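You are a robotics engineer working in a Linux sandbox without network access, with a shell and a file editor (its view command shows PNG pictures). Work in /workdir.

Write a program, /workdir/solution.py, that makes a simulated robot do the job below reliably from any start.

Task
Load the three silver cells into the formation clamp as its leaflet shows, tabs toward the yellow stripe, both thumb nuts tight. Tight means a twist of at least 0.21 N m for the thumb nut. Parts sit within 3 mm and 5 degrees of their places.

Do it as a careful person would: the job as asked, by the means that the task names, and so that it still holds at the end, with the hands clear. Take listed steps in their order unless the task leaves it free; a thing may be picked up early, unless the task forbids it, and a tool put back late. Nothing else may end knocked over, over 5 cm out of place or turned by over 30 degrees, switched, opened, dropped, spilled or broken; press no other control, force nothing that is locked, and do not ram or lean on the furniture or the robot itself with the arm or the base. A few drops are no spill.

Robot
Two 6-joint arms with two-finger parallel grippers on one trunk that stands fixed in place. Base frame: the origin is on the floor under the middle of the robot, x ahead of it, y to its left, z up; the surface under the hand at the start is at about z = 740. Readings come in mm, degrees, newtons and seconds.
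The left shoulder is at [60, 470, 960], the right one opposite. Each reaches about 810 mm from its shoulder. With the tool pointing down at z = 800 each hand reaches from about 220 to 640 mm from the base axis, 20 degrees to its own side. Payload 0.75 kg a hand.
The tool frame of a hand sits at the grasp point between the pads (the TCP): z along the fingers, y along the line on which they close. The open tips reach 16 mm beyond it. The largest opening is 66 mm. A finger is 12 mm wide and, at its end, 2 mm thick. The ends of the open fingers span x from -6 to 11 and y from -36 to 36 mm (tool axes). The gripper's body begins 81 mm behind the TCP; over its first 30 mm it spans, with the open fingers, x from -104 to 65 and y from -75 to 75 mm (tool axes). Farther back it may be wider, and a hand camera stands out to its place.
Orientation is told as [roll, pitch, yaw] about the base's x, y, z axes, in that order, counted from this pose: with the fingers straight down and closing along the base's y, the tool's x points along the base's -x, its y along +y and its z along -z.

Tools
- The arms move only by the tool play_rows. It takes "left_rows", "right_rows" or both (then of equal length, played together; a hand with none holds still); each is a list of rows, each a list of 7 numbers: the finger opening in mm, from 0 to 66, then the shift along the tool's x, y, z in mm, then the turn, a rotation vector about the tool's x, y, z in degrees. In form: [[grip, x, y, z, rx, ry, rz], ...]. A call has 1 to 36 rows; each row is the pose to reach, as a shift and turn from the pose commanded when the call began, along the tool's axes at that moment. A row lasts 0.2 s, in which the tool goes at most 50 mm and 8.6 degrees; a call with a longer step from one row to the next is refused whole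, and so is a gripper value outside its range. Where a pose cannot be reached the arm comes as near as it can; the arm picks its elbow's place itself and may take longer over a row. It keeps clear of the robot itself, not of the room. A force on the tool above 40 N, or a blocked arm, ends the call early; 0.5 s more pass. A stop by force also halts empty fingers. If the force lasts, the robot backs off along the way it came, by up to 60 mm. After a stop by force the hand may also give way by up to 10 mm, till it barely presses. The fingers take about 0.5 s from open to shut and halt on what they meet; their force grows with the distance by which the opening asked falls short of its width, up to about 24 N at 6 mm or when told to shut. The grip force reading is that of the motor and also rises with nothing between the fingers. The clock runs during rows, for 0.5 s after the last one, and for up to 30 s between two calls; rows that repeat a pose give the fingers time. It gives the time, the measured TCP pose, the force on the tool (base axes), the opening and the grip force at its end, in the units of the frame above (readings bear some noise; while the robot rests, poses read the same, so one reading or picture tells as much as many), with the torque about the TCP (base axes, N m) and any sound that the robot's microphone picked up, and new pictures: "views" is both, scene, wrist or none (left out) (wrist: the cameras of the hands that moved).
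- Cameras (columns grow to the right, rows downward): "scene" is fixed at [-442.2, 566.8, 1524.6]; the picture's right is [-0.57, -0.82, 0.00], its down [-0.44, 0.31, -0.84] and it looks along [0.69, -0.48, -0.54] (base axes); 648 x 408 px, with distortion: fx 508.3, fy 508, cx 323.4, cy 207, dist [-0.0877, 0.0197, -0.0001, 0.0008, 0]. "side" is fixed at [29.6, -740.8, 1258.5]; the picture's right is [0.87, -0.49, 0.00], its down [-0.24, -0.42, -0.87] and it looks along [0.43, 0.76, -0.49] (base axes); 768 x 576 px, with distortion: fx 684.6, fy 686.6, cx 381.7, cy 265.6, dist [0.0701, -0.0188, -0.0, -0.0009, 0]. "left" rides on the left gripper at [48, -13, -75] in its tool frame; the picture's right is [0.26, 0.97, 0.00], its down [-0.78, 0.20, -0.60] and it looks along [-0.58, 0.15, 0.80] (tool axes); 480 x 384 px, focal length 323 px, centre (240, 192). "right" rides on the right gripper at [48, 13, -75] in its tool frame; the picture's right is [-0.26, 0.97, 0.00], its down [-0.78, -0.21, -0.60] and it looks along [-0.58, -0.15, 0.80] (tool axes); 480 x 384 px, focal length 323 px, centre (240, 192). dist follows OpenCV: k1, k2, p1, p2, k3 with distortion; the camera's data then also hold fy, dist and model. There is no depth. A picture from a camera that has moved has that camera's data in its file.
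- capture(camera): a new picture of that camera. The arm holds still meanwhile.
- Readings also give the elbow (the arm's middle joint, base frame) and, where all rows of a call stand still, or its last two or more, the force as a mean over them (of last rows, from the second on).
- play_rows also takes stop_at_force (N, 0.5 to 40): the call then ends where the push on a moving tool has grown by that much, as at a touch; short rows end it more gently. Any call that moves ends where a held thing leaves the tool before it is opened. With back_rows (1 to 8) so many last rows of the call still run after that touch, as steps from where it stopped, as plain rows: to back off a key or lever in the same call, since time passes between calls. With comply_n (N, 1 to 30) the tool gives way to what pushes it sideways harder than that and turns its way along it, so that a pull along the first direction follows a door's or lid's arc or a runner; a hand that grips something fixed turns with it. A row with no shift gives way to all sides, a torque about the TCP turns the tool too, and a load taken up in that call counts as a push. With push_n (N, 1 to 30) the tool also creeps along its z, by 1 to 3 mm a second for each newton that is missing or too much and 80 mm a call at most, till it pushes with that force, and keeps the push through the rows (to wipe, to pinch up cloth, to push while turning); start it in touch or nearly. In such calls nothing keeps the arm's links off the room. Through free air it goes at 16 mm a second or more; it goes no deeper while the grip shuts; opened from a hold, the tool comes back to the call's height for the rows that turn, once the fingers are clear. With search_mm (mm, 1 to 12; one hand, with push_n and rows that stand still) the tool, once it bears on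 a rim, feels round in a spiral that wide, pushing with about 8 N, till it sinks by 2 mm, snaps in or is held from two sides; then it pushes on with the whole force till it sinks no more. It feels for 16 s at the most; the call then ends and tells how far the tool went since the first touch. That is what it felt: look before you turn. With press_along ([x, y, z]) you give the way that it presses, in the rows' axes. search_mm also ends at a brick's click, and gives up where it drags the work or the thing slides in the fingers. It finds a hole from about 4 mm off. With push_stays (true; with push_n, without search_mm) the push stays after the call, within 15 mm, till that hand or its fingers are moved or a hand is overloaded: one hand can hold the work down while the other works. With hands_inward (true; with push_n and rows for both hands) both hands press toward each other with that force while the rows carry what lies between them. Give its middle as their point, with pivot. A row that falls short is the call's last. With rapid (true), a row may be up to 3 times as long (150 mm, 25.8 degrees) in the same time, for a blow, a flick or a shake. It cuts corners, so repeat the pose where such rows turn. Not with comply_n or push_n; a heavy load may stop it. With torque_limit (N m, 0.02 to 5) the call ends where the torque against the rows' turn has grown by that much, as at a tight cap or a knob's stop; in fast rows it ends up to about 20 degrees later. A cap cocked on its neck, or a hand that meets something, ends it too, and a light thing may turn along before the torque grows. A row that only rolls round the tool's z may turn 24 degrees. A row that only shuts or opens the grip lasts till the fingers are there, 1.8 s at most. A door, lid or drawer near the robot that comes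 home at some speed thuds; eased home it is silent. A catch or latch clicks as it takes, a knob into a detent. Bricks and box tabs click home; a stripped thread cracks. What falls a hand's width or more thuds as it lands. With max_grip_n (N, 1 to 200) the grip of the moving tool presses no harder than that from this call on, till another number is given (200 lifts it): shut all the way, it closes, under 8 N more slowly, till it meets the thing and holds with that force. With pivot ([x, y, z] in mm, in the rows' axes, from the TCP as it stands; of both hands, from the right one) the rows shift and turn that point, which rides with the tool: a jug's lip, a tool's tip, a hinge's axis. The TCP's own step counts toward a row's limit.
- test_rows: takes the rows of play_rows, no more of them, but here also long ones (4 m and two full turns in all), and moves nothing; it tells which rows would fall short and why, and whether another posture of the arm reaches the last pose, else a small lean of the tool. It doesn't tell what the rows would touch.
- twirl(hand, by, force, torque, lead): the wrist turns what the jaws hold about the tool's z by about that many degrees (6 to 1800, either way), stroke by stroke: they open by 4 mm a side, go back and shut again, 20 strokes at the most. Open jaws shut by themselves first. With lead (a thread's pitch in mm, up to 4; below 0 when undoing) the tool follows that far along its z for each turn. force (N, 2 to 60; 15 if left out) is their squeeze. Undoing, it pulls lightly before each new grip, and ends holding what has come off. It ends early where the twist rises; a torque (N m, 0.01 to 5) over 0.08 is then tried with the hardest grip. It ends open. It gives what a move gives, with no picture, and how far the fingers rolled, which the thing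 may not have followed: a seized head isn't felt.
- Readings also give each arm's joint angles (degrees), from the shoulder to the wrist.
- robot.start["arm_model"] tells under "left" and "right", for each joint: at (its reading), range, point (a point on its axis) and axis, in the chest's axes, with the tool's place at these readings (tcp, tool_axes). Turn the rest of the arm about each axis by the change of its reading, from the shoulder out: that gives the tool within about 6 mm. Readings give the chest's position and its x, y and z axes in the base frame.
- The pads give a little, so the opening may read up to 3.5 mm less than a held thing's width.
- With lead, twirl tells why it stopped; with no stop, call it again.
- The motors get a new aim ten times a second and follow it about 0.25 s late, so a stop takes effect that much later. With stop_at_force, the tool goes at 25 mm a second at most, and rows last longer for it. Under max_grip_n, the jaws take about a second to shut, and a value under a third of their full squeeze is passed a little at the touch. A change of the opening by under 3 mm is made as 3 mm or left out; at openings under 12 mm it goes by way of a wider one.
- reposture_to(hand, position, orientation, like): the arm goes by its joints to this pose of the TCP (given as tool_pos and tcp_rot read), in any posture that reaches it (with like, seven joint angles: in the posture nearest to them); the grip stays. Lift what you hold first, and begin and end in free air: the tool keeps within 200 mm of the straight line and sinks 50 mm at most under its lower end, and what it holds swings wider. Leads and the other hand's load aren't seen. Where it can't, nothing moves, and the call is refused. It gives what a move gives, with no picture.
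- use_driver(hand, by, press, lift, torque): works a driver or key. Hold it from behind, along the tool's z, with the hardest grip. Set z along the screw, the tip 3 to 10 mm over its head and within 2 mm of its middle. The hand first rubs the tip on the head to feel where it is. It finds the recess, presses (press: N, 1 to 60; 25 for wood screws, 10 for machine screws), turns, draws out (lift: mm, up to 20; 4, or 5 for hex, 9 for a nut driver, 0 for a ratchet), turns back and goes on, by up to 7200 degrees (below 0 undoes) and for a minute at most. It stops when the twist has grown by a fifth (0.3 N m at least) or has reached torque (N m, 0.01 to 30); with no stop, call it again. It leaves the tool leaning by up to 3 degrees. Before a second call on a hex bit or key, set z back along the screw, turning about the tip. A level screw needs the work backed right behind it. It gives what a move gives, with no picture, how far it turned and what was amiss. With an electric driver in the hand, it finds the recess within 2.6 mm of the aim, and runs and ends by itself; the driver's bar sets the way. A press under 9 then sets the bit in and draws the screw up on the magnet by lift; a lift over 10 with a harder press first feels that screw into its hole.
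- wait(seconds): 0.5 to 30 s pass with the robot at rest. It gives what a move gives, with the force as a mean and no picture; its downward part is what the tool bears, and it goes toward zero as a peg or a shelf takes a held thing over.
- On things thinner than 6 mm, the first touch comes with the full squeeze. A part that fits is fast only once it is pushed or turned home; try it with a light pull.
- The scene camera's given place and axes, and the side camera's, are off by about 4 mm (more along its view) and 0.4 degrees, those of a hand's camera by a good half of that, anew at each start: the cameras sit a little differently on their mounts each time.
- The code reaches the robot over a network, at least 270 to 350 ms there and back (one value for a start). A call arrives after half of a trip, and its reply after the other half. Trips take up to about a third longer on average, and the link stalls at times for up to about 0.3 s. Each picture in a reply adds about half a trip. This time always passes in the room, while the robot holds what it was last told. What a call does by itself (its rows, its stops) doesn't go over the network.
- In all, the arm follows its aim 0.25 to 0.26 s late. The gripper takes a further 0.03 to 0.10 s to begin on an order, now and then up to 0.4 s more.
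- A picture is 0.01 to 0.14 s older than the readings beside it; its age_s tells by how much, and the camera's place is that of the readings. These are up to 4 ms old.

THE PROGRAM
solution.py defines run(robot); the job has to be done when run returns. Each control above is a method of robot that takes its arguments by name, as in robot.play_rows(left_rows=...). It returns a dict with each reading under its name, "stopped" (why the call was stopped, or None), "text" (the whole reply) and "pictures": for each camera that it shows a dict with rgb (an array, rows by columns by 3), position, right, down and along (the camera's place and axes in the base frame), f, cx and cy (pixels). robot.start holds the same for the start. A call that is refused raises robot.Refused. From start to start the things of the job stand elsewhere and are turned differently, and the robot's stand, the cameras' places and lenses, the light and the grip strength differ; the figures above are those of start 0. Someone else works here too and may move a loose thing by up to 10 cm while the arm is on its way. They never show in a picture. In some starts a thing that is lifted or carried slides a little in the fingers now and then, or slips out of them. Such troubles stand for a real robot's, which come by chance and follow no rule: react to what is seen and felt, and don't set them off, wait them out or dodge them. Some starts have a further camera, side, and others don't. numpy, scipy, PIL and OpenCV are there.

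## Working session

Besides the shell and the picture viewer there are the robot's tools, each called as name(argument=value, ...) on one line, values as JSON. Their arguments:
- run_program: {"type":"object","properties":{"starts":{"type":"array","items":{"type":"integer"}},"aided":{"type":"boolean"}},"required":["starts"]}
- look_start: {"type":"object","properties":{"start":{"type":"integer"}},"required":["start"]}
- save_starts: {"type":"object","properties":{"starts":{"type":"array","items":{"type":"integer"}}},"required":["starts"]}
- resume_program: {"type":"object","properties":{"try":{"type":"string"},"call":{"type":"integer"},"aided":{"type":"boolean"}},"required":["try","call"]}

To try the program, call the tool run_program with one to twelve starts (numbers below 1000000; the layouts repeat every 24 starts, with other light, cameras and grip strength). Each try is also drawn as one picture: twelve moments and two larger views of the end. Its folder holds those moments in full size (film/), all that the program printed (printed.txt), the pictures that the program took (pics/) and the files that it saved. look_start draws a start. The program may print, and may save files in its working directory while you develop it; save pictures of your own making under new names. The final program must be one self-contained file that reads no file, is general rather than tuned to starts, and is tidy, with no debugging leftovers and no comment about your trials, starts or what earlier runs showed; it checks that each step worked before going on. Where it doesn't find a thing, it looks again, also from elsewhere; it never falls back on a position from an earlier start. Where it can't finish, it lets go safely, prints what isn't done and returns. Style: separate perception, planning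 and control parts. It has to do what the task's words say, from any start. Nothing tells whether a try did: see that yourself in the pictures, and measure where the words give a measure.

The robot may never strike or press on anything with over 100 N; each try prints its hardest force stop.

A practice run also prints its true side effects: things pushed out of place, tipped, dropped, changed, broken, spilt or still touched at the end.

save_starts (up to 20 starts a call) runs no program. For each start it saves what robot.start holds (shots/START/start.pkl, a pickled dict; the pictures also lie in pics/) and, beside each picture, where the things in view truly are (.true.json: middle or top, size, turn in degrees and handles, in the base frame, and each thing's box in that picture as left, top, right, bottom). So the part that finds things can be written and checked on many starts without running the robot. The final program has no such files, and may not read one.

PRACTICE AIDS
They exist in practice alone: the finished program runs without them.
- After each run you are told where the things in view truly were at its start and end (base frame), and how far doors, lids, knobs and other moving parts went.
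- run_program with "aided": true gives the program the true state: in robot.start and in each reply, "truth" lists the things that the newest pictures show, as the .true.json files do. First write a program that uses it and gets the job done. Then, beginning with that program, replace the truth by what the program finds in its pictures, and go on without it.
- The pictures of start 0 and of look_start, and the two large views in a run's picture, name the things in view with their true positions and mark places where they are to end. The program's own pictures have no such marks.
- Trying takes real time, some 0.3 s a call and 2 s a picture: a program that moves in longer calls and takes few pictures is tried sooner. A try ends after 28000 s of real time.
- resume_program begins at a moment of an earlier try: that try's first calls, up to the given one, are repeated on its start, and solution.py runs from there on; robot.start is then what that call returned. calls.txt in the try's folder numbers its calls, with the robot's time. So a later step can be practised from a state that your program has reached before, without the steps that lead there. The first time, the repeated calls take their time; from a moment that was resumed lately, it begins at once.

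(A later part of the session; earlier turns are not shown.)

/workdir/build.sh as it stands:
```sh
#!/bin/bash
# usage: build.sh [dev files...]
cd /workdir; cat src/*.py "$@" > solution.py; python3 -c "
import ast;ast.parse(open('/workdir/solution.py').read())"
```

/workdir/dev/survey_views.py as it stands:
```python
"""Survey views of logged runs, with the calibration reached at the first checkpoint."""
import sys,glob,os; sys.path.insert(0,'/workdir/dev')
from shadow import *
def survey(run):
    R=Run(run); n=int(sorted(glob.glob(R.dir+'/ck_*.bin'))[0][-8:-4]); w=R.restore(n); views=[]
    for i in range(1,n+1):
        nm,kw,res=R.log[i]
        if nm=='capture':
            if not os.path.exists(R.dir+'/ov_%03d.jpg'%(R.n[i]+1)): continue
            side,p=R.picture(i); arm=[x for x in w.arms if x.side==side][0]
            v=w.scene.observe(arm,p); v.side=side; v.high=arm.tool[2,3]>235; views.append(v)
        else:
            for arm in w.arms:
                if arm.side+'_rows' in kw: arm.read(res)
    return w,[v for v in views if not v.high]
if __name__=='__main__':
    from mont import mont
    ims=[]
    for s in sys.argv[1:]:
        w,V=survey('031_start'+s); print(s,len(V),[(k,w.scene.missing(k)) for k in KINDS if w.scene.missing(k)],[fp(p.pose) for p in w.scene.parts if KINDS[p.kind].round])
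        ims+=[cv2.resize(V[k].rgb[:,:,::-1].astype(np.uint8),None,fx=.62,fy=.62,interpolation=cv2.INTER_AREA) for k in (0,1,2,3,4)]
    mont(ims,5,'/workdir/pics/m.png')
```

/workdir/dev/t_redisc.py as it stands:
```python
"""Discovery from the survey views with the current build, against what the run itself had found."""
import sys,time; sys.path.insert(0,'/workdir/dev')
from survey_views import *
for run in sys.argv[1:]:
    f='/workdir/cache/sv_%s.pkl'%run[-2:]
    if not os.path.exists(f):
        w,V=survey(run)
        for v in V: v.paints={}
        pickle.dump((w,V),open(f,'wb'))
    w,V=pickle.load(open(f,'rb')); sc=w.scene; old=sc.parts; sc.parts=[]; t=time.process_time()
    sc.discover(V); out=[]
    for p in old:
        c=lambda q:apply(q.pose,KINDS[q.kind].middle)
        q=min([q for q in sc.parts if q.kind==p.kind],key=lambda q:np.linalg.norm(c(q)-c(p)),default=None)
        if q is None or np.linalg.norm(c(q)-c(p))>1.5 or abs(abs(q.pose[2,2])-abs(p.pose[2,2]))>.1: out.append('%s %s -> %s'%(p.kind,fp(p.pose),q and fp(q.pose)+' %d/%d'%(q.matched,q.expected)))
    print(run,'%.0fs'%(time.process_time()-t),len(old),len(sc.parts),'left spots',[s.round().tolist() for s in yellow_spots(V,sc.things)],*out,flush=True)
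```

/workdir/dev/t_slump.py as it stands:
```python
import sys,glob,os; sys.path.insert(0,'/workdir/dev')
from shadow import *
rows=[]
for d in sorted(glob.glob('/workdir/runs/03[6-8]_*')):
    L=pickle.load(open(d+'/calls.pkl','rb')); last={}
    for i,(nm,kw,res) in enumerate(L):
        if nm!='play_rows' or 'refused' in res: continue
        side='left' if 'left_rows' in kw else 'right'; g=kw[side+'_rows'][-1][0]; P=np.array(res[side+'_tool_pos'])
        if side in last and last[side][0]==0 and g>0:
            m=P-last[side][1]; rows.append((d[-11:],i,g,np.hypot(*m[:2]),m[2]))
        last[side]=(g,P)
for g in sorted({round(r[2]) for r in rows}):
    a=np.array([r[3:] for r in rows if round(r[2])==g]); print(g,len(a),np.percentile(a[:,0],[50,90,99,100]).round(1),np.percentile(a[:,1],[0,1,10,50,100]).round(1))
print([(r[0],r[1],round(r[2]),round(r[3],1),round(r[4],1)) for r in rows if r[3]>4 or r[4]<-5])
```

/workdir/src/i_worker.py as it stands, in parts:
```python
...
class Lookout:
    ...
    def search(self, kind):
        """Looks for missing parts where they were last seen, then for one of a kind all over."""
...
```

```bash
cd /workdir; ls cache | tr '\n' ' '; cat dev/smoke.py
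```

```text
inv85.pkl shirt50.pkl sv_24.pkl sv_25.pkl sv_26.pkl sv_27.pkl sv_28.pkl sv_29.pkl sv_30.pkl sv_31.pkl sv_32.pkl sv_33.pkl sv_34.pkl sv_35.pkl sv_36.pkl sv_37.pkl sv_38.pkl sv_39.pkl sv_40.pkl sv_41.pkl sv_42.pkl sv_43.pkl sv_44.pkl sv_45.pkl sv_46.pkl sv_47.pkl sv_48.pkl sv_49.pkl sv_50.pkl sv_51.pkl sv_52.pkl sv_53.pkl sv_54.pkl sv_55.pkl sv_56.pkl sv_57.pkl sv_58.pkl sv_59.pkl sv_60.pkl sv_61.pkl sv_62.pkl sv_63.pkl sv_64.pkl sv_65.pkl sv_66.pkl sv_67.pkl sv_68.pkl sv_69.pkl sv_70.pkl sv_71.pkl sv_72.pkl sv_73.pkl sv_74.pkl sv_75.pkl sv_76.pkl sv_77.pkl sv_78.pkl sv_79.pkl sv_80.pkl sv_81.pkl sv_82.pkl sv_83.pkl """Runs the control code (devlog build) against an ideal kinematic robot with perception stubbed, to catch slips of the pen."""
import sys,os,time,shutil; sys.path.insert(0,'/workdir/dev')
os.makedirs('/tmp/smoke%s'%sys.argv[1],exist_ok=True); os.chdir('/tmp/smoke%s'%sys.argv[1])
from t_plan2 import *
w,V=scene(sys.argv[1]); rng=np.random.default_rng(int(sys.argv[2]) if len(sys.argv)>2 else 0); P_FAIL=float(sys.argv[3]) if len(sys.argv)>3 else 0
class Replay:
    class Refused(Exception): pass
    def __init__(s):
        s.start=dict(w.arms[0].reply); s.start['pictures']={}; s.t=0; s.state=dict(s.start); s.n=0
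        for a in w.arms:
            for k in ('_tool_pos','_tcp_rot'): s.state[a.side+k]=a.reply[a.side+k]
    def capture(s,camera): s.t+=.6; return {'pictures':{camera:{'rgb':None}}}
    def play_rows(s,**kw):
        side='left' if 'left_rows' in kw else 'right'; a=[x for x in w.arms if x.side==side][0]; rows=np.array(kw[side+'_rows']); assert 1<=len(rows)<=36
        d=np.diff(np.vstack([np.zeros(7),rows]),axis=0); k=3 if kw.get('rapid') else 1
        R=Rotation.from_rotvec(np.radians(np.vstack([np.zeros(3),rows[:,4:]]))); dr=np.degrees((R[:-1].inv()*R[1:]).magnitude())
        if np.linalg.norm(d[:,1:4],axis=1).max()>50*k or dr.max()>8.6*k: print('  long row',dr.max().round(1),np.linalg.norm(d[:,1:4],axis=1).max().round(),kw.keys())
        s.t+=.2*len(rows)+.85
        T=a.kinematics.tool(a.command)@pose(rows[-1,1:4],rotation(np.radians(rows[-1,4:]))); q=a.kinematics.joints(T); lead=np.clip(q-a.joints,a.SAG-a.PLAY/2,a.SAG+a.PLAY/2)
        T=a.kinematics.tool(q-lead); st=s.state=dict(s.state); st[side+'_tool_pos']=T[:3,3].tolist(); st[side+'_tcp_rot']=Rotation.from_matrix(T[:3,:3]@FINGERS_DOWN.T).as_euler('xyz',degrees=True).tolist()
        g=rows[-1,0]; st[side+'_gripper_width']=g if g>0 else WIDTH[0]-.5; st['stopped']=None; st['text']=''; st['time_s']=s.t
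        nuts=[p for p in w.scene.parts if p.kind=='nut' and np.linalg.norm(p.pose[:3,3]-apply(a.tool,PINCH))<25]
        seated=g==0 and nuts and counted_height(nuts[0])<90
        st[side+'_wrist_torque']=(-(0.45 if seated else 0.1)*T[:3,2]).tolist()
        if seated and kw.get('torque_limit'): st['stopped']='torque'; st[side+'_tool_pos']=a.reply[side+'_tool_pos']; st[side+'_tcp_rot']=a.reply[side+'_tcp_rot']
        elif rng.random()<P_FAIL: st['stopped']='the held thing left the tool' if a.held and rng.random()<.5 else 'force'
        return st
WIDTH=[0]; _c=Handler.close_on
def close_on(self,arm,kind,width): WIDTH[0]=width; _c(self,arm,kind,width)
Handler.close_on=close_on
def observe(self,arm,picture):
    for t in self.things: t.expected=t.matched=100
    arm.read(arm.reply); return V[0]
Scene.observe=observe; LOST=[]; _f=Scene.forget
def forget(self,parts): _f(self,parts); LOST.extend(parts)
def discover(self,views):
    while LOST:
        p=LOST.pop(); sp=free_spots(p.kind,self.relief(),np.eye(4)); sp=sp[sp[:,0,3]<60]; p.pose=sp[rng.integers(len(sp))]; self.parts.append(p)
Scene.perched=lambda *a:False; Scene.forget=forget; Scene.discover=discover; Scene.find_clamp=lambda s,v:None; Scene.follow_held=None
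Lookout.survey=lambda s:None
R=Replay(); S.Worker=Worker
def _init(self,robot):
    self.__dict__=w.__dict__; self.robot=robot
    for a in self.arms: a.robot=robot; a.reset_command()
Worker.__init__=_init
t=time.time(); S.run(R); print('sim %.0f s, real %.0f s'%(R.t,time.time()-t))
```

```bash
cd /workdir; ./build.sh; R=""; for n in 72 73 74 75 76 77 78 79 80 81 82 83; do R="$R 036_start$n"; done; R2=""; for n in 48 49 50 51 52 53 54 55 56 57 58 59; do R2="$R2 034_start$n"; done; (timeout 560 python3 dev/t_redisc.py $R > /tmp/r1.txt 2>&1 &) ; timeout 560 python3 dev/t_redisc.py $R2 > /tmp/r2.txt 2>&1; sleep 10; cut -c1-250 /tmp/r1.txt /tmp/r2.txt
```

```text
036_start72 23s 12 12 left spots [] nut (34.4 -324.5 -7.6 y-51.6 t37.5) -> (32.5 -323.4 -3.8 y-43.4 t44.3) 468/543
036_start73 23s 12 12 left spots []
036_start74 25s 12 12 left spots []
036_start75 25s 12 12 left spots []
036_start76 23s 12 12 left spots []
036_start77 27s 12 11 left spots [[156.0, -225.0, 5.0]] nut (153.8 -227.1 -3.2 y-56.1 t25.0) -> (-43.3 -284.9 -0.1 y-41.3 t0.0) 365/372
036_start78 25s 12 12 left spots []
036_start79 24s 12 12 left spots []
036_start80 29s 12 12 left spots []
036_start81 24s 12 12 left spots []
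036_start82 26s 12 12 left spots []
034_start48 23s 12 12 left spots []
034_start49 24s 12 12 left spots []
034_start50 23s 12 12 left spots []
034_start51 25s 12 12 left spots []
034_start52 23s 12 12 left spots []
034_start53 27s 12 12 left spots []
034_start54 27s 12 12 left spots []
034_start55 24s 12 12 left spots []
034_start56 27s 12 12 left spots []
034_start57 25s 12 12 left spots []
034_start58 25s 12 12 left spots []
```

```bash
cd /workdir; cut -c1-200 /tmp/r1.txt /tmp/r2.txt | grep "83\|59"; ./build.sh dev/devlog.py; (timeout 500 python3 dev/smoke.py 36 > /tmp/s1.txt 2>&1 &); timeout 500 python3 dev/smoke.py 44 1 0.02 > /tmp/s2.txt 2>&1; sleep 5; tail -8 /tmp/s1.txt; tail -30 /tmp/s2.txt
```

```text
the cell did not go into its pocket; trying again
Done: the three cells are loaded and both thumb nuts are tight.
cpu 29
sim 1537 s, real 58 s
the left arm was stopped: force; trying again
something slipped out of the right hand; trying again
something slipped out of the right hand; trying again
the cell did not go into its pocket; trying again
the cell did not go into its pocket; trying again
something slipped out of the right hand; trying again
the cell did not go into its pocket; trying again
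something slipped out of the right hand; trying again
the cell did not go into its pocket; trying again
the cell did not go into its pocket; trying again
something slipped out of the right hand; trying again
something slipped out of the right hand; trying again
the right arm was stopped: force; trying again
Done: the three cells are loaded and both thumb nuts are tight.
cpu 40
sim 2384 s, real 70 s
```

```bash
cd /workdir; pkill -f t_redisc; mkdir -p bak/s12; cp src/*.py bak/s12/; ./build.sh dev/devlog.py
```

```text
(no output)
```

run_program(starts=[96,97,98,99,100,101,102,103,104,105,106,107])

```text
start 96: the program ran to its end; ended at 1980 s after 871 calls; force stops 0; side effects: none; picture: runs/041_start96/film.png
truly, at the start (base frame, mm): cell carrier middle [357.0, 185.0, 754.0], turned -90.0 degrees; bare pouch cell middle [346.0, -205.0, 758.0], turned -90.0 degrees; cell carrier middle [466.0, 249.0, 754.0], turned 103.0 degrees; bare pouch cell middle [454.0, -205.0, 758.0], turned -90.0 degrees; cell carrier middle [573.0, 185.0, 754.0], turned -90.0 degrees; bare pouch cell middle [562.0, -205.0, 758.0], turned -90.0 degrees; pressure plate middle [585.0, -30.0, 752.0], turned -90.0 degrees; die spring middle [275.0, -63.0, 749.0], turned 88.0 degrees; die spring middle [402.0, -417.0, 752.0], turned -169.0 degrees; bridge bar middle [340.0, -30.0, 752.0], turned -90.0 degrees; thumb nut middle [517.0, -357.0, 751.0], turned 28.0 degrees; thumb nut middle [629.0, -287.0, 755.0], turned 179.0 degrees; clamp base middle [471.0, -30.0, 800.0], turned -90.0 degrees; clamp kit board middle [465.0, -30.0, 748.0], turned -90.0 degrees
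truly, at the end (base frame, mm): cell carrier middle [474.0, -29.0, 792.0], turned -90.0 degrees; bare pouch cell middle [468.0, -29.0, 784.0], turned -90.0 degrees; cell carrier middle [474.0, -30.0, 780.0], turned -90.0 degrees; bare pouch cell middle [468.0, -29.0, 796.0], turned -90.0 degrees; cell carrier middle [474.0, -30.0, 769.0], turned -90.0 degrees; bare pouch cell middle [468.0, -31.0, 773.0], turned -90.0 degrees; pressure plate middle [474.0, -30.0, 802.0], turned -90.0 degrees; die spring middle [486.0, 40.0, 819.0], turned -131.0 degrees; die spring middle [485.0, -100.0, 819.0], turned -145.0 degrees; bridge bar middle [486.0, -29.0, 835.0], turned -90.0 degrees; thumb nut middle [485.0, -100.0, 846.0], turned 27.0 degrees; thumb nut middle [486.0, 40.0, 847.0], turned 40.0 degrees; work t-shirt middle [484.0, -494.0, 786.0], its own corners (two of the hem, then the upper outer ends) [[442.0, -591.0, 742.0], [460.0, -560.0, 741.0], [523.0, -591.0, 770.0], [510.0, -589.0, 744.0]], the middle of its top edge [506.0, -435.0, 819.0], 12% lying open; knurled nut middle [592.0, 450.0, 795.0], turned -90.0 degrees; keeper plate middle [610.0, 450.0, 784.0], turned -90.0 degrees; stop bar middle [643.0, 450.0, 836.0], turned -90.0 degrees
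Done: the three cells are loaded and both thumb nuts are tight.
cpu 125

start 97: the program ran to its end; ended at 2058 s after 886 calls; force stops 0; side effects: none; picture: runs/041_start97/film.png
truly, at the start (base frame, mm): cell carrier middle [392.0, 146.0, 754.0], turned 117.0 degrees; bare pouch cell middle [396.0, -305.0, 758.0], turned -90.0 degrees; cell carrier middle [515.0, 85.0, 754.0], turned -90.0 degrees; bare pouch cell middle [504.0, -305.0, 758.0], turned -90.0 degrees; cell carrier middle [623.0, 85.0, 754.0], turned -90.0 degrees; bare pouch cell middle [612.0, -305.0, 758.0], turned -90.0 degrees; pressure plate middle [635.0, -130.0, 752.0], turned -90.0 degrees; die spring middle [346.0, -425.0, 760.0], turned -170.0 degrees; die spring middle [449.0, -220.0, 760.0], turned -71.0 degrees; bridge bar middle [371.0, -111.0, 752.0], turned -124.0 degrees; thumb nut middle [606.0, -389.0, 755.0], turned -4.0 degrees; thumb nut middle [455.0, -443.0, 755.0], turned 4.0 degrees; clamp base middle [521.0, -130.0, 800.0], turned -90.0 degrees; clamp kit board middle [515.0, -130.0, 748.0], turned -90.0 degrees; work t-shirt middle [534.0, -594.0, 786.0], its own corners (two of the hem, then the upper outer ends) [[492.0, -691.0, 742.0], [510.0, -660.0, 741.0], [573.0, -691.0, 770.0], [560.0, -689.0, 744.0]], the middle of its top edge [556.0, -535.0, 819.0], 12% lying open; knurled nut middle [642.0, 350.0, 795.0], turned -90.0 degrees
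truly, at the end (base frame, mm): cell carrier middle [521.0, -130.0, 769.0], turned -90.0 degrees; bare pouch cell middle [514.0, -130.0, 773.0], turned -90.0 degrees; cell carrier middle [521.0, -129.0, 780.0], turned -90.0 degrees; bare pouch cell middle [514.0, -129.0, 784.0], turned -90.0 degrees; cell carrier middle [521.0, -129.0, 792.0], turned -90.0 degrees; bare pouch cell middle [515.0, -130.0, 796.0], turned -90.0 degrees; pressure plate middle [521.0, -129.0, 802.0], turned -90.0 degrees; die spring middle [533.0, -59.0, 819.0], turned 157.0 degrees; die spring middle [533.0, -199.0, 818.0], turned -35.0 degrees; bridge bar middle [533.0, -130.0, 835.0], turned 90.0 degrees; thumb nut middle [533.0, -60.0, 847.0], turned 148.0 degrees; thumb nut middle [533.0, -200.0, 846.0], turned -57.0 degrees; work t-shirt middle [534.0, -594.0, 786.0], its own corners (two of the hem, then the upper outer ends) [[492.0, -691.0, 742.0], [510.0, -660.0, 741.0], [573.0, -691.0, 770.0], [560.0, -689.0, 744.0]], the middle of its top edge [556.0, -535.0, 819.0], 12% lying open; knurled nut middle [642.0, 350.0, 795.0], turned -90.0 degrees; clamp base middle [519.0, -130.0, 800.0], turned -90.0 degrees; keeper plate middle [660.0, 350.0, 784.0], turned -90.0 degrees
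Done: the three cells are loaded and both thumb nuts are tight.
cpu 127

start 98: the program ran to its end; ended at 2017 s after 923 calls; force stops 1, the hardest at 40 N; side effects: none; picture: runs/041_start98/film.png
truly, at the start (base frame, mm): cell carrier middle [294.0, 161.0, 754.0], turned -97.0 degrees; bare pouch cell middle [346.0, -305.0, 758.0], turned -90.0 degrees; cell carrier middle [465.0, 85.0, 754.0], turned -90.0 degrees; bare pouch cell middle [454.0, -305.0, 758.0], turned -90.0 degrees; cell carrier middle [573.0, 85.0, 754.0], turned -90.0 degrees; bare pouch cell middle [562.0, -305.0, 758.0], turned -90.0 degrees; pressure plate middle [585.0, -130.0, 752.0], turned -90.0 degrees; die spring middle [283.0, -411.0, 752.0], turned -71.0 degrees; die spring middle [397.0, -503.0, 752.0], turned -127.0 degrees; bridge bar middle [345.0, -150.0, 752.0], turned 81.0 degrees; thumb nut middle [456.0, -408.0, 755.0], turned -152.0 degrees; thumb nut middle [614.0, -397.0, 755.0], turned -73.0 degrees; clamp base middle [471.0, -130.0, 800.0], turned -90.0 degrees; clamp kit board middle [465.0, -130.0, 748.0], turned -90.0 degrees; knurled nut middle [592.0, 350.0, 795.0], turned -90.0 degrees; stop bar middle [643.0, 350.0, 836.0], turned -90.0 degrees
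truly, at the end (base frame, mm): cell carrier middle [474.0, -129.0, 769.0], turned -90.0 degrees; bare pouch cell middle [468.0, -128.0, 784.0], turned -90.0 degrees; cell carrier middle [475.0, -129.0, 780.0], turned -90.0 degrees; bare pouch cell middle [466.0, -128.0, 796.0], turned -90.0 degrees; cell carrier middle [474.0, -129.0, 792.0], turned -90.0 degrees; bare pouch cell middle [466.0, -128.0, 773.0], turned -90.0 degrees; pressure plate middle [475.0, -129.0, 802.0], turned -90.0 degrees; die spring middle [487.0, -60.0, 819.0], turned -148.0 degrees; die spring middle [486.0, -199.0, 818.0], turned -77.0 degrees; bridge bar middle [487.0, -129.0, 835.0], turned 90.0 degrees; thumb nut middle [485.0, -199.0, 846.0], turned 132.0 degrees; thumb nut middle [486.0, -59.0, 847.0], turned -60.0 degrees; work t-shirt middle [484.0, -594.0, 786.0], its own corners (two of the hem, then the upper outer ends) [[442.0, -691.0, 742.0], [460.0, -660.0, 741.0], [523.0, -691.0, 770.0], [510.0, -689.0, 744.0]], the middle of its top edge [506.0, -535.0, 819.0], 12% lying open; knurled nut middle [592.0, 350.0, 795.0], turned -90.0 degrees; stop bar middle [643.0, 350.0, 836.0], turned -90.0 degrees; keeper plate middle [610.0, 350.0, 784.0], turned -90.0 degrees
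the cell did not go into its pocket; trying again
the plate is not where it was; trying again
Done: the three cells are loaded and both thumb nuts are tight.
cpu 138

start 99: the program ran to its end; ended at 2147 s after 1022 calls; force stops 0; side effects: none; picture: runs/041_start99/film.png
truly, at the start (base frame, mm): cell carrier middle [357.0, 185.0, 754.0], turned -90.0 degrees; bare pouch cell middle [346.0, -205.0, 758.0], turned -90.0 degrees; cell carrier middle [465.0, 185.0, 754.0], turned -90.0 degrees; bare pouch cell middle [454.0, -205.0, 758.0], turned -90.0 degrees; cell carrier middle [573.0, 185.0, 754.0], turned -90.0 degrees; bare pouch cell middle [562.0, -205.0, 758.0], turned -90.0 degrees; pressure plate middle [585.0, -30.0, 752.0], turned -90.0 degrees; die spring middle [282.0, -219.0, 752.0], turned 85.0 degrees; die spring middle [475.0, -360.0, 752.0], turned 4.0 degrees; bridge bar middle [290.0, -9.0, 750.0], turned -90.0 degrees; thumb nut middle [398.0, -331.0, 755.0], turned -12.0 degrees; thumb nut middle [520.0, -295.0, 755.0], turned 173.0 degrees; clamp base middle [471.0, -30.0, 800.0], turned -90.0 degrees; clamp kit board middle [465.0, -30.0, 748.0], turned -90.0 degrees
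truly, at the end (base frame, mm): cell carrier middle [476.0, -29.0, 792.0], turned -91.0 degrees; bare pouch cell middle [470.0, -28.0, 797.0], turned -91.0 degrees; cell carrier middle [476.0, -30.0, 780.0], turned -90.0 degrees; bare pouch cell middle [470.0, -28.0, 773.0], turned -90.0 degrees; cell carrier middle [476.0, -29.0, 768.0], turned -91.0 degrees; bare pouch cell middle [470.0, -30.0, 785.0], turned -91.0 degrees; pressure plate middle [476.0, -29.0, 803.0], turned -91.0 degrees; die spring middle [488.0, 40.0, 819.0], turned 149.0 degrees; die spring middle [488.0, -99.0, 819.0], turned 106.0 degrees; bridge bar middle [488.0, -30.0, 836.0], turned -90.0 degrees; thumb nut middle [487.0, -100.0, 846.0], turned -13.0 degrees; thumb nut middle [488.0, 40.0, 847.0], turned 133.0 degrees; work t-shirt middle [484.0, -494.0, 786.0], its own corners (two of the hem, then the upper outer ends) [[442.0, -591.0, 742.0], [460.0, -560.0, 741.0], [523.0, -591.0, 770.0], [510.0, -589.0, 744.0]], the middle of its top edge [506.0, -435.0, 819.0], 12% lying open; knurled nut middle [592.0, 450.0, 795.0], turned -90.0 degrees; keeper plate middle [610.0, 450.0, 784.0], turned -90.0 degrees; stop bar middle [643.0, 450.0, 836.0], turned -90.0 degrees
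the bar needs another grasp; trying again
Done: the three cells are loaded and both thumb nuts are tight.
cpu 139

start 100: the program ran to its end; ended at 1908 s after 879 calls; force stops 0; side effects: none; picture: runs/041_start100/film.png
truly, at the start (base frame, mm): cell carrier middle [357.0, 135.0, 754.0], turned -90.0 degrees; bare pouch cell middle [346.0, -255.0, 758.0], turned -90.0 degrees; cell carrier middle [465.0, 135.0, 754.0], turned -90.0 degrees; bare pouch cell middle [454.0, -255.0, 758.0], turned -90.0 degrees; cell carrier middle [595.0, 207.0, 754.0], turned 88.0 degrees; bare pouch cell middle [562.0, -255.0, 758.0], turned -90.0 degrees; pressure plate middle [585.0, -80.0, 752.0], turned -90.0 degrees; die spring middle [280.0, -227.0, 752.0], turned 79.0 degrees; die spring middle [634.0, -280.0, 760.0], turned 3.0 degrees; bridge bar middle [382.0, -99.0, 752.0], turned -90.0 degrees; thumb nut middle [545.0, -413.0, 748.0], turned 6.0 degrees; thumb nut middle [543.0, -347.0, 755.0], turned 148.0 degrees; clamp base middle [471.0, -80.0, 800.0], turned -90.0 degrees; clamp kit board middle [465.0, -80.0, 748.0], turned -90.0 degrees; work t-shirt middle [484.0, -544.0, 786.0], its own corners (two of the hem, then the upper outer ends) [[442.0, -641.0, 742.0], [460.0, -610.0, 741.0], [523.0, -641.0, 770.0], [510.0, -639.0, 744.0]], the middle of its top edge [506.0, -485.0, 819.0], 12% lying open
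truly, at the end (base frame, mm): cell carrier middle [474.0, -78.0, 769.0], turned -90.0 degrees; bare pouch cell middle [468.0, -78.0, 784.0], turned -90.0 degrees; cell carrier middle [474.0, -78.0, 792.0], turned -90.0 degrees; bare pouch cell middle [467.0, -79.0, 796.0], turned -90.0 degrees; cell carrier middle [474.0, -78.0, 780.0], turned -90.0 degrees; bare pouch cell middle [468.0, -78.0, 773.0], turned -90.0 degrees; pressure plate middle [473.0, -78.0, 802.0], turned -90.0 degrees; die spring middle [486.0, -9.0, 819.0], turned -6.0 degrees; die spring middle [487.0, -148.0, 818.0], turned -40.0 degrees; bridge bar middle [486.0, -78.0, 835.0], turned 90.0 degrees; thumb nut middle [486.0, -148.0, 846.0], turned 65.0 degrees; thumb nut middle [485.0, -8.0, 847.0], turned -3.0 degrees; work t-shirt middle [484.0, -544.0, 786.0], its own corners (two of the hem, then the upper outer ends) [[442.0, -641.0, 742.0], [460.0, -610.0, 741.0], [523.0, -641.0, 770.0], [510.0, -639.0, 744.0]], the middle of its top edge [506.0, -485.0, 819.0], 12% lying open; knurled nut middle [592.0, 400.0, 795.0], turned -90.0 degrees; stop bar middle [643.0, 400.0, 836.0], turned -90.0 degrees; keeper plate middle [610.0, 400.0, 784.0], turned -90.0 degrees
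the bar is not where it was; trying again
Done: the three cells are loaded and both thumb nuts are tight.
cpu 128

start 101: the program ran to its end; ended at 1945 s after 884 calls; force stops 0; side effects: none; picture: runs/041_start101/film.png
truly, at the start (base frame, mm): cell carrier middle [357.0, 185.0, 754.0], turned -90.0 degrees; bare pouch cell middle [346.0, -205.0, 758.0], turned -90.0 degrees; cell carrier middle [465.0, 185.0, 754.0], turned -90.0 degrees; bare pouch cell middle [454.0, -205.0, 758.0], turned -90.0 degrees; cell carrier middle [573.0, 185.0, 754.0], turned -90.0 degrees; bare pouch cell middle [562.0, -205.0, 758.0], turned -90.0 degrees; pressure plate middle [585.0, -30.0, 752.0], turned -90.0 degrees; die spring middle [308.0, -328.0, 760.0], turned 113.0 degrees; die spring middle [585.0, -379.0, 752.0], turned -132.0 degrees; bridge bar middle [305.0, -37.0, 752.0], turned -76.0 degrees; thumb nut middle [442.0, -314.0, 755.0], turned -142.0 degrees; thumb nut middle [641.0, -256.0, 752.0], turned -26.0 degrees; clamp base middle [471.0, -30.0, 800.0], turned -90.0 degrees; clamp kit board middle [465.0, -30.0, 748.0], turned -90.0 degrees; work t-shirt middle [484.0, -494.0, 786.0], its own corners (two of the hem, then the upper outer ends) [[442.0, -591.0, 742.0], [460.0, -560.0, 741.0], [523.0, -591.0, 770.0], [510.0, -589.0, 744.0]], the middle of its top edge [506.0, -435.0, 819.0], 12% lying open; knurled nut middle [592.0, 450.0, 795.0], turned -90.0 degrees
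truly, at the end (base frame, mm): cell carrier middle [473.0, -31.0, 793.0], turned -90.0 degrees; bare pouch cell middle [466.0, -31.0, 797.0], turned -91.0 degrees; cell carrier middle [473.0, -31.0, 781.0], turned -90.0 degrees; bare pouch cell middle [466.0, -31.0, 785.0], turned -90.0 degrees; cell carrier middle [474.0, -31.0, 769.0], turned -90.0 degrees; bare pouch cell middle [468.0, -30.0, 773.0], turned -90.0 degrees; pressure plate middle [473.0, -30.0, 803.0], turned -91.0 degrees; die spring middle [486.0, 39.0, 820.0], turned -177.0 degrees; die spring middle [485.0, -101.0, 820.0], turned -16.0 degrees; bridge bar middle [486.0, -31.0, 836.0], turned 90.0 degrees; thumb nut middle [486.0, 39.0, 847.0], turned 133.0 degrees; thumb nut middle [485.0, -101.0, 847.0], turned -74.0 degrees; work t-shirt middle [484.0, -494.0, 786.0], its own corners (two of the hem, then the upper outer ends) [[442.0, -591.0, 742.0], [460.0, -560.0, 741.0], [523.0, -591.0, 770.0], [510.0, -589.0, 744.0]], the middle of its top edge [506.0, -435.0, 819.0], 12% lying open; stop bar middle [643.0, 450.0, 836.0], turned -90.0 degrees; upper die shoe middle [637.0, 450.0, 813.0], turned -90.0 degrees
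Done: the three cells are loaded and both thumb nuts are tight.
cpu 126

start 102: the program ran to its end; ended at 1864 s after 790 calls; force stops 0; side effects: none; picture: runs/041_start102/film.png
truly, at the start (base frame, mm): cell carrier middle [296.0, 175.0, 754.0], turned -85.0 degrees; bare pouch cell middle [296.0, -255.0, 758.0], turned -90.0 degrees; cell carrier middle [415.0, 135.0, 754.0], turned -90.0 degrees; bare pouch cell middle [404.0, -255.0, 758.0], turned -90.0 degrees; cell carrier middle [553.0, 156.0, 754.0], turned -99.0 degrees; bare pouch cell middle [512.0, -255.0, 758.0], turned -90.0 degrees; pressure plate middle [535.0, -80.0, 752.0], turned -90.0 degrees; die spring middle [348.0, -82.0, 760.0], turned -31.0 degrees; die spring middle [439.0, -348.0, 760.0], turned -10.0 degrees; bridge bar middle [290.0, -80.0, 752.0], turned -90.0 degrees; thumb nut middle [306.0, -386.0, 755.0], turned 95.0 degrees; thumb nut middle [448.0, -394.0, 755.0], turned 34.0 degrees; clamp base middle [421.0, -80.0, 800.0], turned -90.0 degrees; clamp kit board middle [415.0, -80.0, 748.0], turned -90.0 degrees; work t-shirt middle [434.0, -544.0, 786.0], its own corners (two of the hem, then the upper outer ends) [[392.0, -640.0, 742.0], [410.0, -610.0, 741.0], [474.0, -641.0, 770.0], [460.0, -639.0, 744.0]], the middle of its top edge [456.0, -485.0, 819.0], 12% lying open; knurled nut middle [542.0, 400.0, 795.0], turned -90.0 degrees
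truly, at the end (base frame, mm): cell carrier middle [423.0, -80.0, 769.0], turned -90.0 degrees; bare pouch cell middle [417.0, -80.0, 784.0], turned -90.0 degrees; cell carrier middle [423.0, -80.0, 780.0], turned -90.0 degrees; bare pouch cell middle [417.0, -79.0, 796.0], turned -90.0 degrees; cell carrier middle [423.0, -79.0, 792.0], turned -90.0 degrees; bare pouch cell middle [417.0, -80.0, 773.0], turned -90.0 degrees; pressure plate middle [423.0, -80.0, 802.0], turned -90.0 degrees; die spring middle [435.0, -150.0, 819.0], turned -111.0 degrees; die spring middle [435.0, -10.0, 819.0], turned -45.0 degrees; bridge bar middle [435.0, -79.0, 835.0], turned 90.0 degrees; thumb nut middle [435.0, -10.0, 847.0], turned -59.0 degrees; thumb nut middle [435.0, -150.0, 846.0], turned -76.0 degrees; work t-shirt middle [434.0, -544.0, 786.0], its own corners (two of the hem, then the upper outer ends) [[392.0, -640.0, 742.0], [410.0, -610.0, 741.0], [474.0, -641.0, 770.0], [460.0, -639.0, 744.0]], the middle of its top edge [456.0, -485.0, 819.0], 12% lying open; knurled nut middle [542.0, 400.0, 795.0], turned -90.0 degrees; stop bar middle [593.0, 400.0, 836.0], turned -90.0 degrees; upper die shoe middle [587.0, 400.0, 813.0], turned -90.0 degrees
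Done: the three cells are loaded and both thumb nuts are tight.
cpu 126

start 103: the program ran to its end; ended at 1970 s after 927 calls; force stops 0; side effects: none; picture: runs/041_start103/film.png
truly, at the start (base frame, mm): cell carrier middle [328.0, 179.0, 754.0], turned -55.0 degrees; bare pouch cell middle [346.0, -255.0, 758.0], turned -90.0 degrees; cell carrier middle [465.0, 135.0, 754.0], turned -90.0 degrees; bare pouch cell middle [454.0, -255.0, 758.0], turned -90.0 degrees; cell carrier middle [581.0, 139.0, 754.0], turned 92.0 degrees; bare pouch cell middle [562.0, -255.0, 758.0], turned -90.0 degrees; pressure plate middle [585.0, -80.0, 752.0], turned -90.0 degrees; die spring middle [331.0, -389.0, 760.0], turned -62.0 degrees; die spring middle [472.0, -414.0, 752.0], turned -26.0 degrees; bridge bar middle [340.0, -80.0, 752.0], turned -90.0 degrees; thumb nut middle [625.0, -471.0, 747.0], turned -127.0 degrees; thumb nut middle [386.0, -133.0, 755.0], turned 45.0 degrees; clamp base middle [471.0, -80.0, 800.0], turned -90.0 degrees; clamp kit board middle [465.0, -80.0, 748.0], turned -90.0 degrees; work t-shirt middle [484.0, -543.0, 786.0], its own corners (two of the hem, then the upper outer ends) [[442.0, -640.0, 742.0], [460.0, -610.0, 741.0], [524.0, -641.0, 770.0], [510.0, -639.0, 744.0]], the middle of its top edge [506.0, -485.0, 819.0], 12% lying open
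truly, at the end (base frame, mm): cell carrier middle [473.0, -79.0, 769.0], turned -90.0 degrees; bare pouch cell middle [465.0, -77.0, 784.0], turned -90.0 degrees; cell carrier middle [473.0, -78.0, 780.0], turned -90.0 degrees; bare pouch cell middle [466.0, -79.0, 773.0], turned -90.0 degrees; cell carrier middle [473.0, -79.0, 792.0], turned -90.0 degrees; bare pouch cell middle [465.0, -79.0, 796.0], turned -90.0 degrees; pressure plate middle [473.0, -78.0, 802.0], turned -90.0 degrees; die spring middle [486.0, -9.0, 819.0], turned 30.0 degrees; die spring middle [485.0, -149.0, 819.0], turned 68.0 degrees; bridge bar middle [485.0, -78.0, 835.0], turned 90.0 degrees; thumb nut middle [484.0, -149.0, 846.0], turned -115.0 degrees; thumb nut middle [485.0, -9.0, 847.0], turned 31.0 degrees; work t-shirt middle [484.0, -543.0, 786.0], its own corners (two of the hem, then the upper outer ends) [[442.0, -640.0, 742.0], [460.0, -610.0, 741.0], [524.0, -641.0, 770.0], [510.0, -639.0, 744.0]], the middle of its top edge [506.0, -485.0, 819.0], 12% lying open; knurled nut middle [592.0, 400.0, 795.0], turned -90.0 degrees; stop bar middle [643.0, 400.0, 836.0], turned -90.0 degrees; keeper plate middle [609.0, 400.0, 784.0], turned -90.0 degrees
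the carrier is not where it was; trying again
something slipped out of the left hand; trying again
something slipped out of the right hand; trying again
Done: the three cells are loaded and both thumb nuts are tight.
cpu 136

start 104: the program ran to its end; ended at 2188 s after 982 calls; force stops 0; side effects: none; picture: runs/041_start104/film.png
truly, at the start (base frame, mm): cell carrier middle [357.0, 185.0, 754.0], turned -90.0 degrees; bare pouch cell middle [346.0, -205.0, 758.0], turned -90.0 degrees; cell carrier middle [465.0, 185.0, 754.0], turned -90.0 degrees; bare pouch cell middle [454.0, -205.0, 758.0], turned -90.0 degrees; cell carrier middle [624.0, 190.0, 754.0], turned 89.0 degrees; bare pouch cell middle [562.0, -205.0, 758.0], turned -90.0 degrees; pressure plate middle [585.0, -30.0, 752.0], turned -90.0 degrees; die spring middle [280.0, -34.0, 752.0], turned -63.0 degrees; die spring middle [655.0, -243.0, 749.0], turned -89.0 degrees; bridge bar middle [340.0, -30.0, 752.0], turned -90.0 degrees; thumb nut middle [644.0, -323.0, 750.0], turned 161.0 degrees; thumb nut middle [582.0, -338.0, 755.0], turned -155.0 degrees; clamp base middle [471.0, -30.0, 800.0], turned -90.0 degrees; clamp kit board middle [465.0, -30.0, 748.0], turned -90.0 degrees
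truly, at the end (base frame, mm): cell carrier middle [474.0, -30.0, 780.0], turned -90.0 degrees; bare pouch cell middle [466.0, -30.0, 796.0], turned -90.0 degrees; cell carrier middle [474.0, -31.0, 769.0], turned -90.0 degrees; bare pouch cell middle [468.0, -30.0, 784.0], turned -91.0 degrees; cell carrier middle [474.0, -31.0, 792.0], turned -90.0 degrees; bare pouch cell middle [467.0, -31.0, 773.0], turned -90.0 degrees; pressure plate middle [474.0, -30.0, 803.0], turned -90.0 degrees; die spring middle [487.0, 40.0, 819.0], turned 77.0 degrees; die spring middle [486.0, -100.0, 819.0], turned -109.0 degrees; bridge bar middle [486.0, -31.0, 835.0], turned -90.0 degrees; thumb nut middle [485.0, -101.0, 846.0], turned 153.0 degrees; thumb nut middle [486.0, 39.0, 847.0], turned -151.0 degrees; work t-shirt middle [484.0, -494.0, 786.0], its own corners (two of the hem, then the upper outer ends) [[442.0, -591.0, 742.0], [460.0, -560.0, 741.0], [523.0, -591.0, 770.0], [510.0, -589.0, 744.0]], the middle of its top edge [506.0, -435.0, 819.0], 12% lying open; knurled nut middle [592.0, 450.0, 795.0], turned -90.0 degrees; keeper plate middle [610.0, 450.0, 784.0], turned -90.0 degrees; stop bar middle [643.0, 450.0, 836.0], turned -90.0 degrees
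Done: the three cells are loaded and both thumb nuts are tight.
cpu 145

start 105: the program ran to its end; ended at 2017 s after 913 calls; force stops 1, the hardest at 40 N; side effects: none; picture: runs/041_start105/film.png
truly, at the start (base frame, mm): cell carrier middle [404.0, 157.0, 754.0], turned -92.0 degrees; bare pouch cell middle [396.0, -305.0, 758.0], turned -90.0 degrees; cell carrier middle [515.0, 85.0, 754.0], turned -90.0 degrees; bare pouch cell middle [504.0, -305.0, 758.0], turned -90.0 degrees; cell carrier middle [623.0, 85.0, 754.0], turned -90.0 degrees; bare pouch cell middle [612.0, -305.0, 758.0], turned -90.0 degrees; pressure plate middle [635.0, -130.0, 752.0], turned -90.0 degrees; die spring middle [326.0, -380.0, 749.0], turned -89.0 degrees; die spring middle [430.0, -383.0, 760.0], turned 173.0 degrees; bridge bar middle [410.0, -155.0, 752.0], turned 88.0 degrees; thumb nut middle [534.0, -442.0, 755.0], turned -151.0 degrees; thumb nut middle [679.0, -340.0, 755.0], turned -91.0 degrees; clamp base middle [521.0, -130.0, 800.0], turned -90.0 degrees; clamp kit board middle [515.0, -130.0, 748.0], turned -90.0 degrees
truly, at the end (base frame, mm): cell carrier middle [524.0, -129.0, 769.0], turned -90.0 degrees; bare pouch cell middle [517.0, -129.0, 773.0], turned -90.0 degrees; cell carrier middle [523.0, -128.0, 780.0], turned -90.0 degrees; bare pouch cell middle [515.0, -128.0, 784.0], turned -90.0 degrees; cell carrier middle [523.0, -129.0, 792.0], turned -90.0 degrees; bare pouch cell middle [516.0, -128.0, 796.0], turned -90.0 degrees; pressure plate middle [523.0, -128.0, 802.0], turned -90.0 degrees; die spring middle [535.0, -199.0, 819.0], turned 88.0 degrees; die spring middle [535.0, -59.0, 819.0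], turned 13.0 degrees; bridge bar middle [535.0, -128.0, 835.0], turned -90.0 degrees; thumb nut middle [535.0, -199.0, 846.0], turned 89.0 degrees; thumb nut middle [535.0, -59.0, 847.0], turned -58.0 degrees; work t-shirt middle [534.0, -593.0, 786.0], its own corners (two of the hem, then the upper outer ends) [[492.0, -690.0, 742.0], [510.0, -660.0, 741.0], [574.0, -691.0, 770.0], [560.0, -689.0, 744.0]], the middle of its top edge [556.0, -535.0, 819.0], 12% lying open; knurled nut middle [642.0, 350.0, 795.0], turned -90.0 degrees; keeper plate middle [659.0, 350.0, 784.0], turned -90.0 degrees; stop bar middle [693.0, 350.0, 836.0], turned -90.0 degrees
Done: the three cells are loaded and both thumb nuts are tight.
cpu 134

start 106: the program ran to its end; ended at 1800 s after 798 calls; force stops 0; side effects: none; picture: runs/041_start106/film.png
truly, at the start (base frame, mm): cell carrier middle [357.0, 185.0, 754.0], turned -90.0 degrees; bare pouch cell middle [346.0, -205.0, 758.0], turned -90.0 degrees; cell carrier middle [465.0, 185.0, 754.0], turned -90.0 degrees; bare pouch cell middle [454.0, -205.0, 758.0], turned -90.0 degrees; cell carrier middle [573.0, 185.0, 754.0], turned -90.0 degrees; bare pouch cell middle [562.0, -205.0, 758.0], turned -90.0 degrees; pressure plate middle [585.0, -30.0, 752.0], turned -90.0 degrees; die spring middle [281.0, -260.0, 752.0], turned -175.0 degrees; die spring middle [351.0, -332.0, 760.0], turned -66.0 degrees; bridge bar middle [327.0, -37.0, 752.0], turned 126.0 degrees; thumb nut middle [419.0, -356.0, 752.0], turned 178.0 degrees; thumb nut middle [534.0, -321.0, 755.0], turned 86.0 degrees; clamp base middle [471.0, -30.0, 800.0], turned -90.0 degrees; clamp kit board middle [465.0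, -30.0, 748.0], turned -90.0 degrees; work t-shirt middle [484.0, -494.0, 786.0], its own corners (two of the hem, then the upper outer ends) [[442.0, -591.0, 742.0], [460.0, -560.0, 741.0], [523.0, -591.0, 770.0], [510.0, -589.0, 744.0]], the middle of its top edge [506.0, -435.0, 819.0], 12% lying open
truly, at the end (base frame, mm): cell carrier middle [474.0, -31.0, 792.0], turned -90.0 degrees; bare pouch cell middle [468.0, -30.0, 784.0], turned -90.0 degrees; cell carrier middle [474.0, -31.0, 780.0], turned -90.0 degrees; bare pouch cell middle [468.0, -30.0, 796.0], turned -90.0 degrees; cell carrier middle [474.0, -31.0, 769.0], turned -90.0 degrees; bare pouch cell middle [468.0, -30.0, 773.0], turned -90.0 degrees; pressure plate middle [474.0, -30.0, 802.0], turned -90.0 degrees; die spring middle [486.0, -100.0, 819.0], turned 70.0 degrees; die spring middle [486.0, 40.0, 819.0], turned 35.0 degrees; bridge bar middle [486.0, -30.0, 835.0], turned -90.0 degrees; thumb nut middle [485.0, -100.0, 846.0], turned 163.0 degrees; thumb nut middle [486.0, 40.0, 847.0], turned -118.0 degrees; work t-shirt middle [484.0, -494.0, 786.0], its own corners (two of the hem, then the upper outer ends) [[442.0, -591.0, 742.0], [460.0, -560.0, 741.0], [523.0, -591.0, 770.0], [510.0, -589.0, 744.0]], the middle of its top edge [506.0, -435.0, 819.0], 12% lying open; knurled nut middle [592.0, 450.0, 795.0], turned -90.0 degrees; stop bar middle [643.0, 450.0, 836.0], turned -90.0 degrees; keeper plate middle [610.0, 450.0, 784.0], turned -90.0 degrees
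Done: the three cells are loaded and both thumb nuts are tight.
cpu 106

start 107: the program ran to its end; ended at 1809 s after 795 calls; force stops 0; side effects: none; picture: runs/041_start107/film.png
truly, at the start (base frame, mm): cell carrier middle [357.0, 185.0, 754.0], turned -90.0 degrees; bare pouch cell middle [346.0, -205.0, 758.0], turned -90.0 degrees; cell carrier middle [465.0, 185.0, 754.0], turned -90.0 degrees; bare pouch cell middle [454.0, -205.0, 758.0], turned -90.0 degrees; cell carrier middle [573.0, 185.0, 754.0], turned -90.0 degrees; bare pouch cell middle [562.0, -205.0, 758.0], turned -90.0 degrees; pressure plate middle [585.0, -30.0, 752.0], turned -90.0 degrees; die spring middle [335.0, -339.0, 760.0], turned -123.0 degrees; die spring middle [398.0, -117.0, 760.0], turned 74.0 degrees; bridge bar middle [340.0, -30.0, 752.0], turned -90.0 degrees; thumb nut middle [469.0, -335.0, 755.0], turned 178.0 degrees; thumb nut middle [594.0, -342.0, 755.0], turned -25.0 degrees; clamp base middle [471.0, -30.0, 800.0], turned -90.0 degrees; clamp kit board middle [465.0, -30.0, 748.0], turned -90.0 degrees; work t-shirt middle [484.0, -493.0, 786.0], its own corners (two of the hem, then the upper outer ends) [[442.0, -590.0, 742.0], [460.0, -560.0, 741.0], [524.0, -591.0, 770.0], [510.0, -589.0, 744.0]], the middle of its top edge [506.0, -435.0, 819.0], 12% lying open
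truly, at the end (base frame, mm): cell carrier middle [475.0, -31.0, 793.0], turned -90.0 degrees; bare pouch cell middle [468.0, -31.0, 797.0], turned -90.0 degrees; cell carrier middle [474.0, -31.0, 781.0], turned -90.0 degrees; bare pouch cell middle [467.0, -31.0, 785.0], turned -90.0 degrees; cell carrier middle [475.0, -31.0, 769.0], turned -90.0 degrees; bare pouch cell middle [468.0, -30.0, 773.0], turned -90.0 degrees; pressure plate middle [474.0, -30.0, 803.0], turned -90.0 degrees; die spring middle [487.0, 39.0, 820.0], turned -42.0 degrees; die spring middle [486.0, -100.0, 820.0], turned 120.0 degrees; bridge bar middle [487.0, -31.0, 836.0], turned -90.0 degrees; thumb nut middle [486.0, -101.0, 847.0], turned 28.0 degrees; thumb nut middle [487.0, 39.0, 847.0], turned 50.0 degrees; work t-shirt middle [484.0, -493.0, 786.0], its own corners (two of the hem, then the upper outer ends) [[442.0, -590.0, 742.0], [460.0, -560.0, 741.0], [524.0, -591.0, 770.0], [510.0, -589.0, 744.0]], the middle of its top edge [506.0, -435.0, 819.0], 12% lying open; knurled nut middle [592.0, 450.0, 795.0], turned -90.0 degrees; keeper plate middle [609.0, 450.0, 784.0], turned -90.0 degrees; stop bar middle [643.0, 450.0, 836.0], turned -90.0 degrees
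Done: the three cells are loaded and both thumb nuts are tight.
cpu 113
```

```bash
cd /workdir; for d in runs/041_*; do cp -rl $d/pics $d/raw; done; for d in runs/041_*; do echo "$d $(grep '=== wind' $d/log.txt | awk '{printf "%.2f ", $5}')"; done; grep -H "SETBACK\|STOPPED" runs/041_*/log.txt | grep -v "torque grew\|it sank\|changed by as much" | cut -c1-220; grep -H -c "changed by as much" runs/041_*/log.txt
```

```text
runs/041_start100 0.00 0.37 0.38 0.46 
runs/041_start101 0.00 0.32 0.31 0.32 
runs/041_start102 0.00 0.38 0.36 0.36 
runs/041_start103 0.00 0.37 0.32 0.32 
runs/041_start104 0.00 0.37 0.41 0.37 
runs/041_start105 0.00 0.32 0.32 0.32 
runs/041_start106 0.00 0.40 0.35 0.43 
runs/041_start107 0.00 0.31 0.32 0.39 
runs/041_start96 0.00 0.41 0.37 0.43 
runs/041_start97 0.00 0.38 0.48 0.39 
runs/041_start98 0.00 0.32 0.35 0.36 
runs/041_start99 0.00 0.32 0.27 0.41 
runs/041_start100/log.txt:[380/121 t0] !!! SETBACK the bar is not where it was
runs/041_start103/log.txt:[131/48 t0] !!! SETBACK the carrier is not where it was
runs/041_start103/log.txt:[222/76 t519] STOPPED play_rows stopped in row 4 (left hand): the held thing left the tool; the commanded pose is now the measured one
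runs/041_start103/log.txt:[222/76 t519] !!! SETBACK something slipped out of the left hand
runs/041_start103/log.txt:[794/196 t1718] STOPPED play_rows stopped in row 14 (right hand): the held thing left the tool; the commanded pose is now the measured one
runs/041_start103/log.txt:[794/196 t1718] !!! SETBACK something slipped out of the right hand
runs/041_start105/log.txt:[393/130 t886] STOPPED play_rows stopped in row 4 (right hand): the force on the tool passed its limit at 40 N (the readings are from after the stop); the commanded pose is now the measured one
runs/041_start98/log.txt:[278/93 t630] STOPPED play_rows stopped in row 3 (right hand): the force on the tool passed its limit at 40 N (the readings are from after the stop); the commanded pose is now the measured one
runs/041_start98/log.txt:[305/100 t681] !!! SETBACK the cell did not go into its pocket
runs/041_start98/log.txt:[348/112 t0] !!! SETBACK the plate is not where it was
runs/041_start99/log.txt:[404/134 t0] !!! SETBACK the bar needs another grasp
runs/041_start100/log.txt:0
runs/041_start101/log.txt:0
runs/041_start102/log.txt:0
runs/041_start103/log.txt:0
runs/041_start104/log.txt:0
runs/041_start105/log.txt:2
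runs/041_start106/log.txt:2
runs/041_start107/log.txt:0
runs/041_start96/log.txt:0
runs/041_start97/log.txt:2
runs/041_start98/log.txt:2
runs/041_start99/log.txt:0
```

```bash
cd /workdir; cat dev/lg.sh; sed -i 's/03\[6-8\]_\*/041_*/' dev/t_slump.py; python3 dev/t_slump.py; grep -h "swing_back" runs/041_*/log.txt | python3 -c "
import sys,re,numpy as np
A=[]
for l in sys.stdin:
    m=re.search(r'swing_back (-?\d+) h=([\d.]+) tips \[(.*)\]',l)
    A.append([float(m[1]),float(m[2])]+[float(x) for x in m[3].split(',')])
A=np.array(A); print(len(A)); r=np.hypot(A[:,2],A[:,3]); print(np.percentile(r,[50,90,99,99.5,100])); print(np.percentile(A[:,4],[0,1,10,50,90,100]))
print(A[r>7])
"
```

```text
#!/bin/bash
# lg.sh run from to [width]: log lines between two call numbers
awk -v a=$2 -v b=$3 '{split(substr($1,2),x,"/"); if (x[1]+0>=a && x[1]+0<=b) print}' /workdir/runs/$1/log.txt | grep -v -E "CKPT|TEXT" | sed -E 's/ t[0-9]+\]/]/; s/ \([0-9]+ calls\)//; s/, / /g' | cut -c1-${4:-200}
32 29 [1.1 1.8 2.2 2.2] [-6.2 -5.4 -2.2 -0.7  0.3]
38 12 [0.5 1.3 1.9 2. ] [-2.1 -2.1 -1.9 -0.5  0.1]
44 34 [0.7 1.8 2.6 2.6] [-5.9 -4.7 -1.8 -0.1  2.7]
46 580 [0.9 2.4 3.7 5.5] [-6.  -4.1 -0.6  0.   4.4]
47 53 [0.6 1.5 2.3 2.6] [-3.9 -3.5 -1.5  0.   0.4]
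50 37 [0.6 1.6 6.  8.2] [-3.8 -3.6 -2.2 -0.5  0.2]
66 18 [0.6 1.3 1.8 1.9] [-1.7 -1.5 -0.5 -0.1  0.5]
[('41_start103', 578, 46, np.float64(2.2), np.float64(-6.0)), ('41_start106', 396, 44, np.float64(1.2), np.float64(-5.9)), ('41_start106', 497, 46, np.float64(2.3), np.float64(-5.3)), ('41_start106', 550, 46, np.float64(4.2), np.float64(-0.9)), ('41_start106', 725, 46, np.float64(5.5), np.float64(-1.3)), ('41_start106', 737, 46, np.float64(4.3), np.float64(-0.3)), ('41_start106', 754, 46, np.float64(4.2), np.float64(0.3)), ('041_start98', 314, 50, np.float64(8.2), np.float64(-0.1)), ('041_start99', 364, 32, np.float64(2.2), np.float64(-6.2))]
571
[1.77200451 3.23882695 4.58095633 4.81915212 5.74282161]
[-5.   0.7  3.8  5.6  8.  14.6]
[]
```

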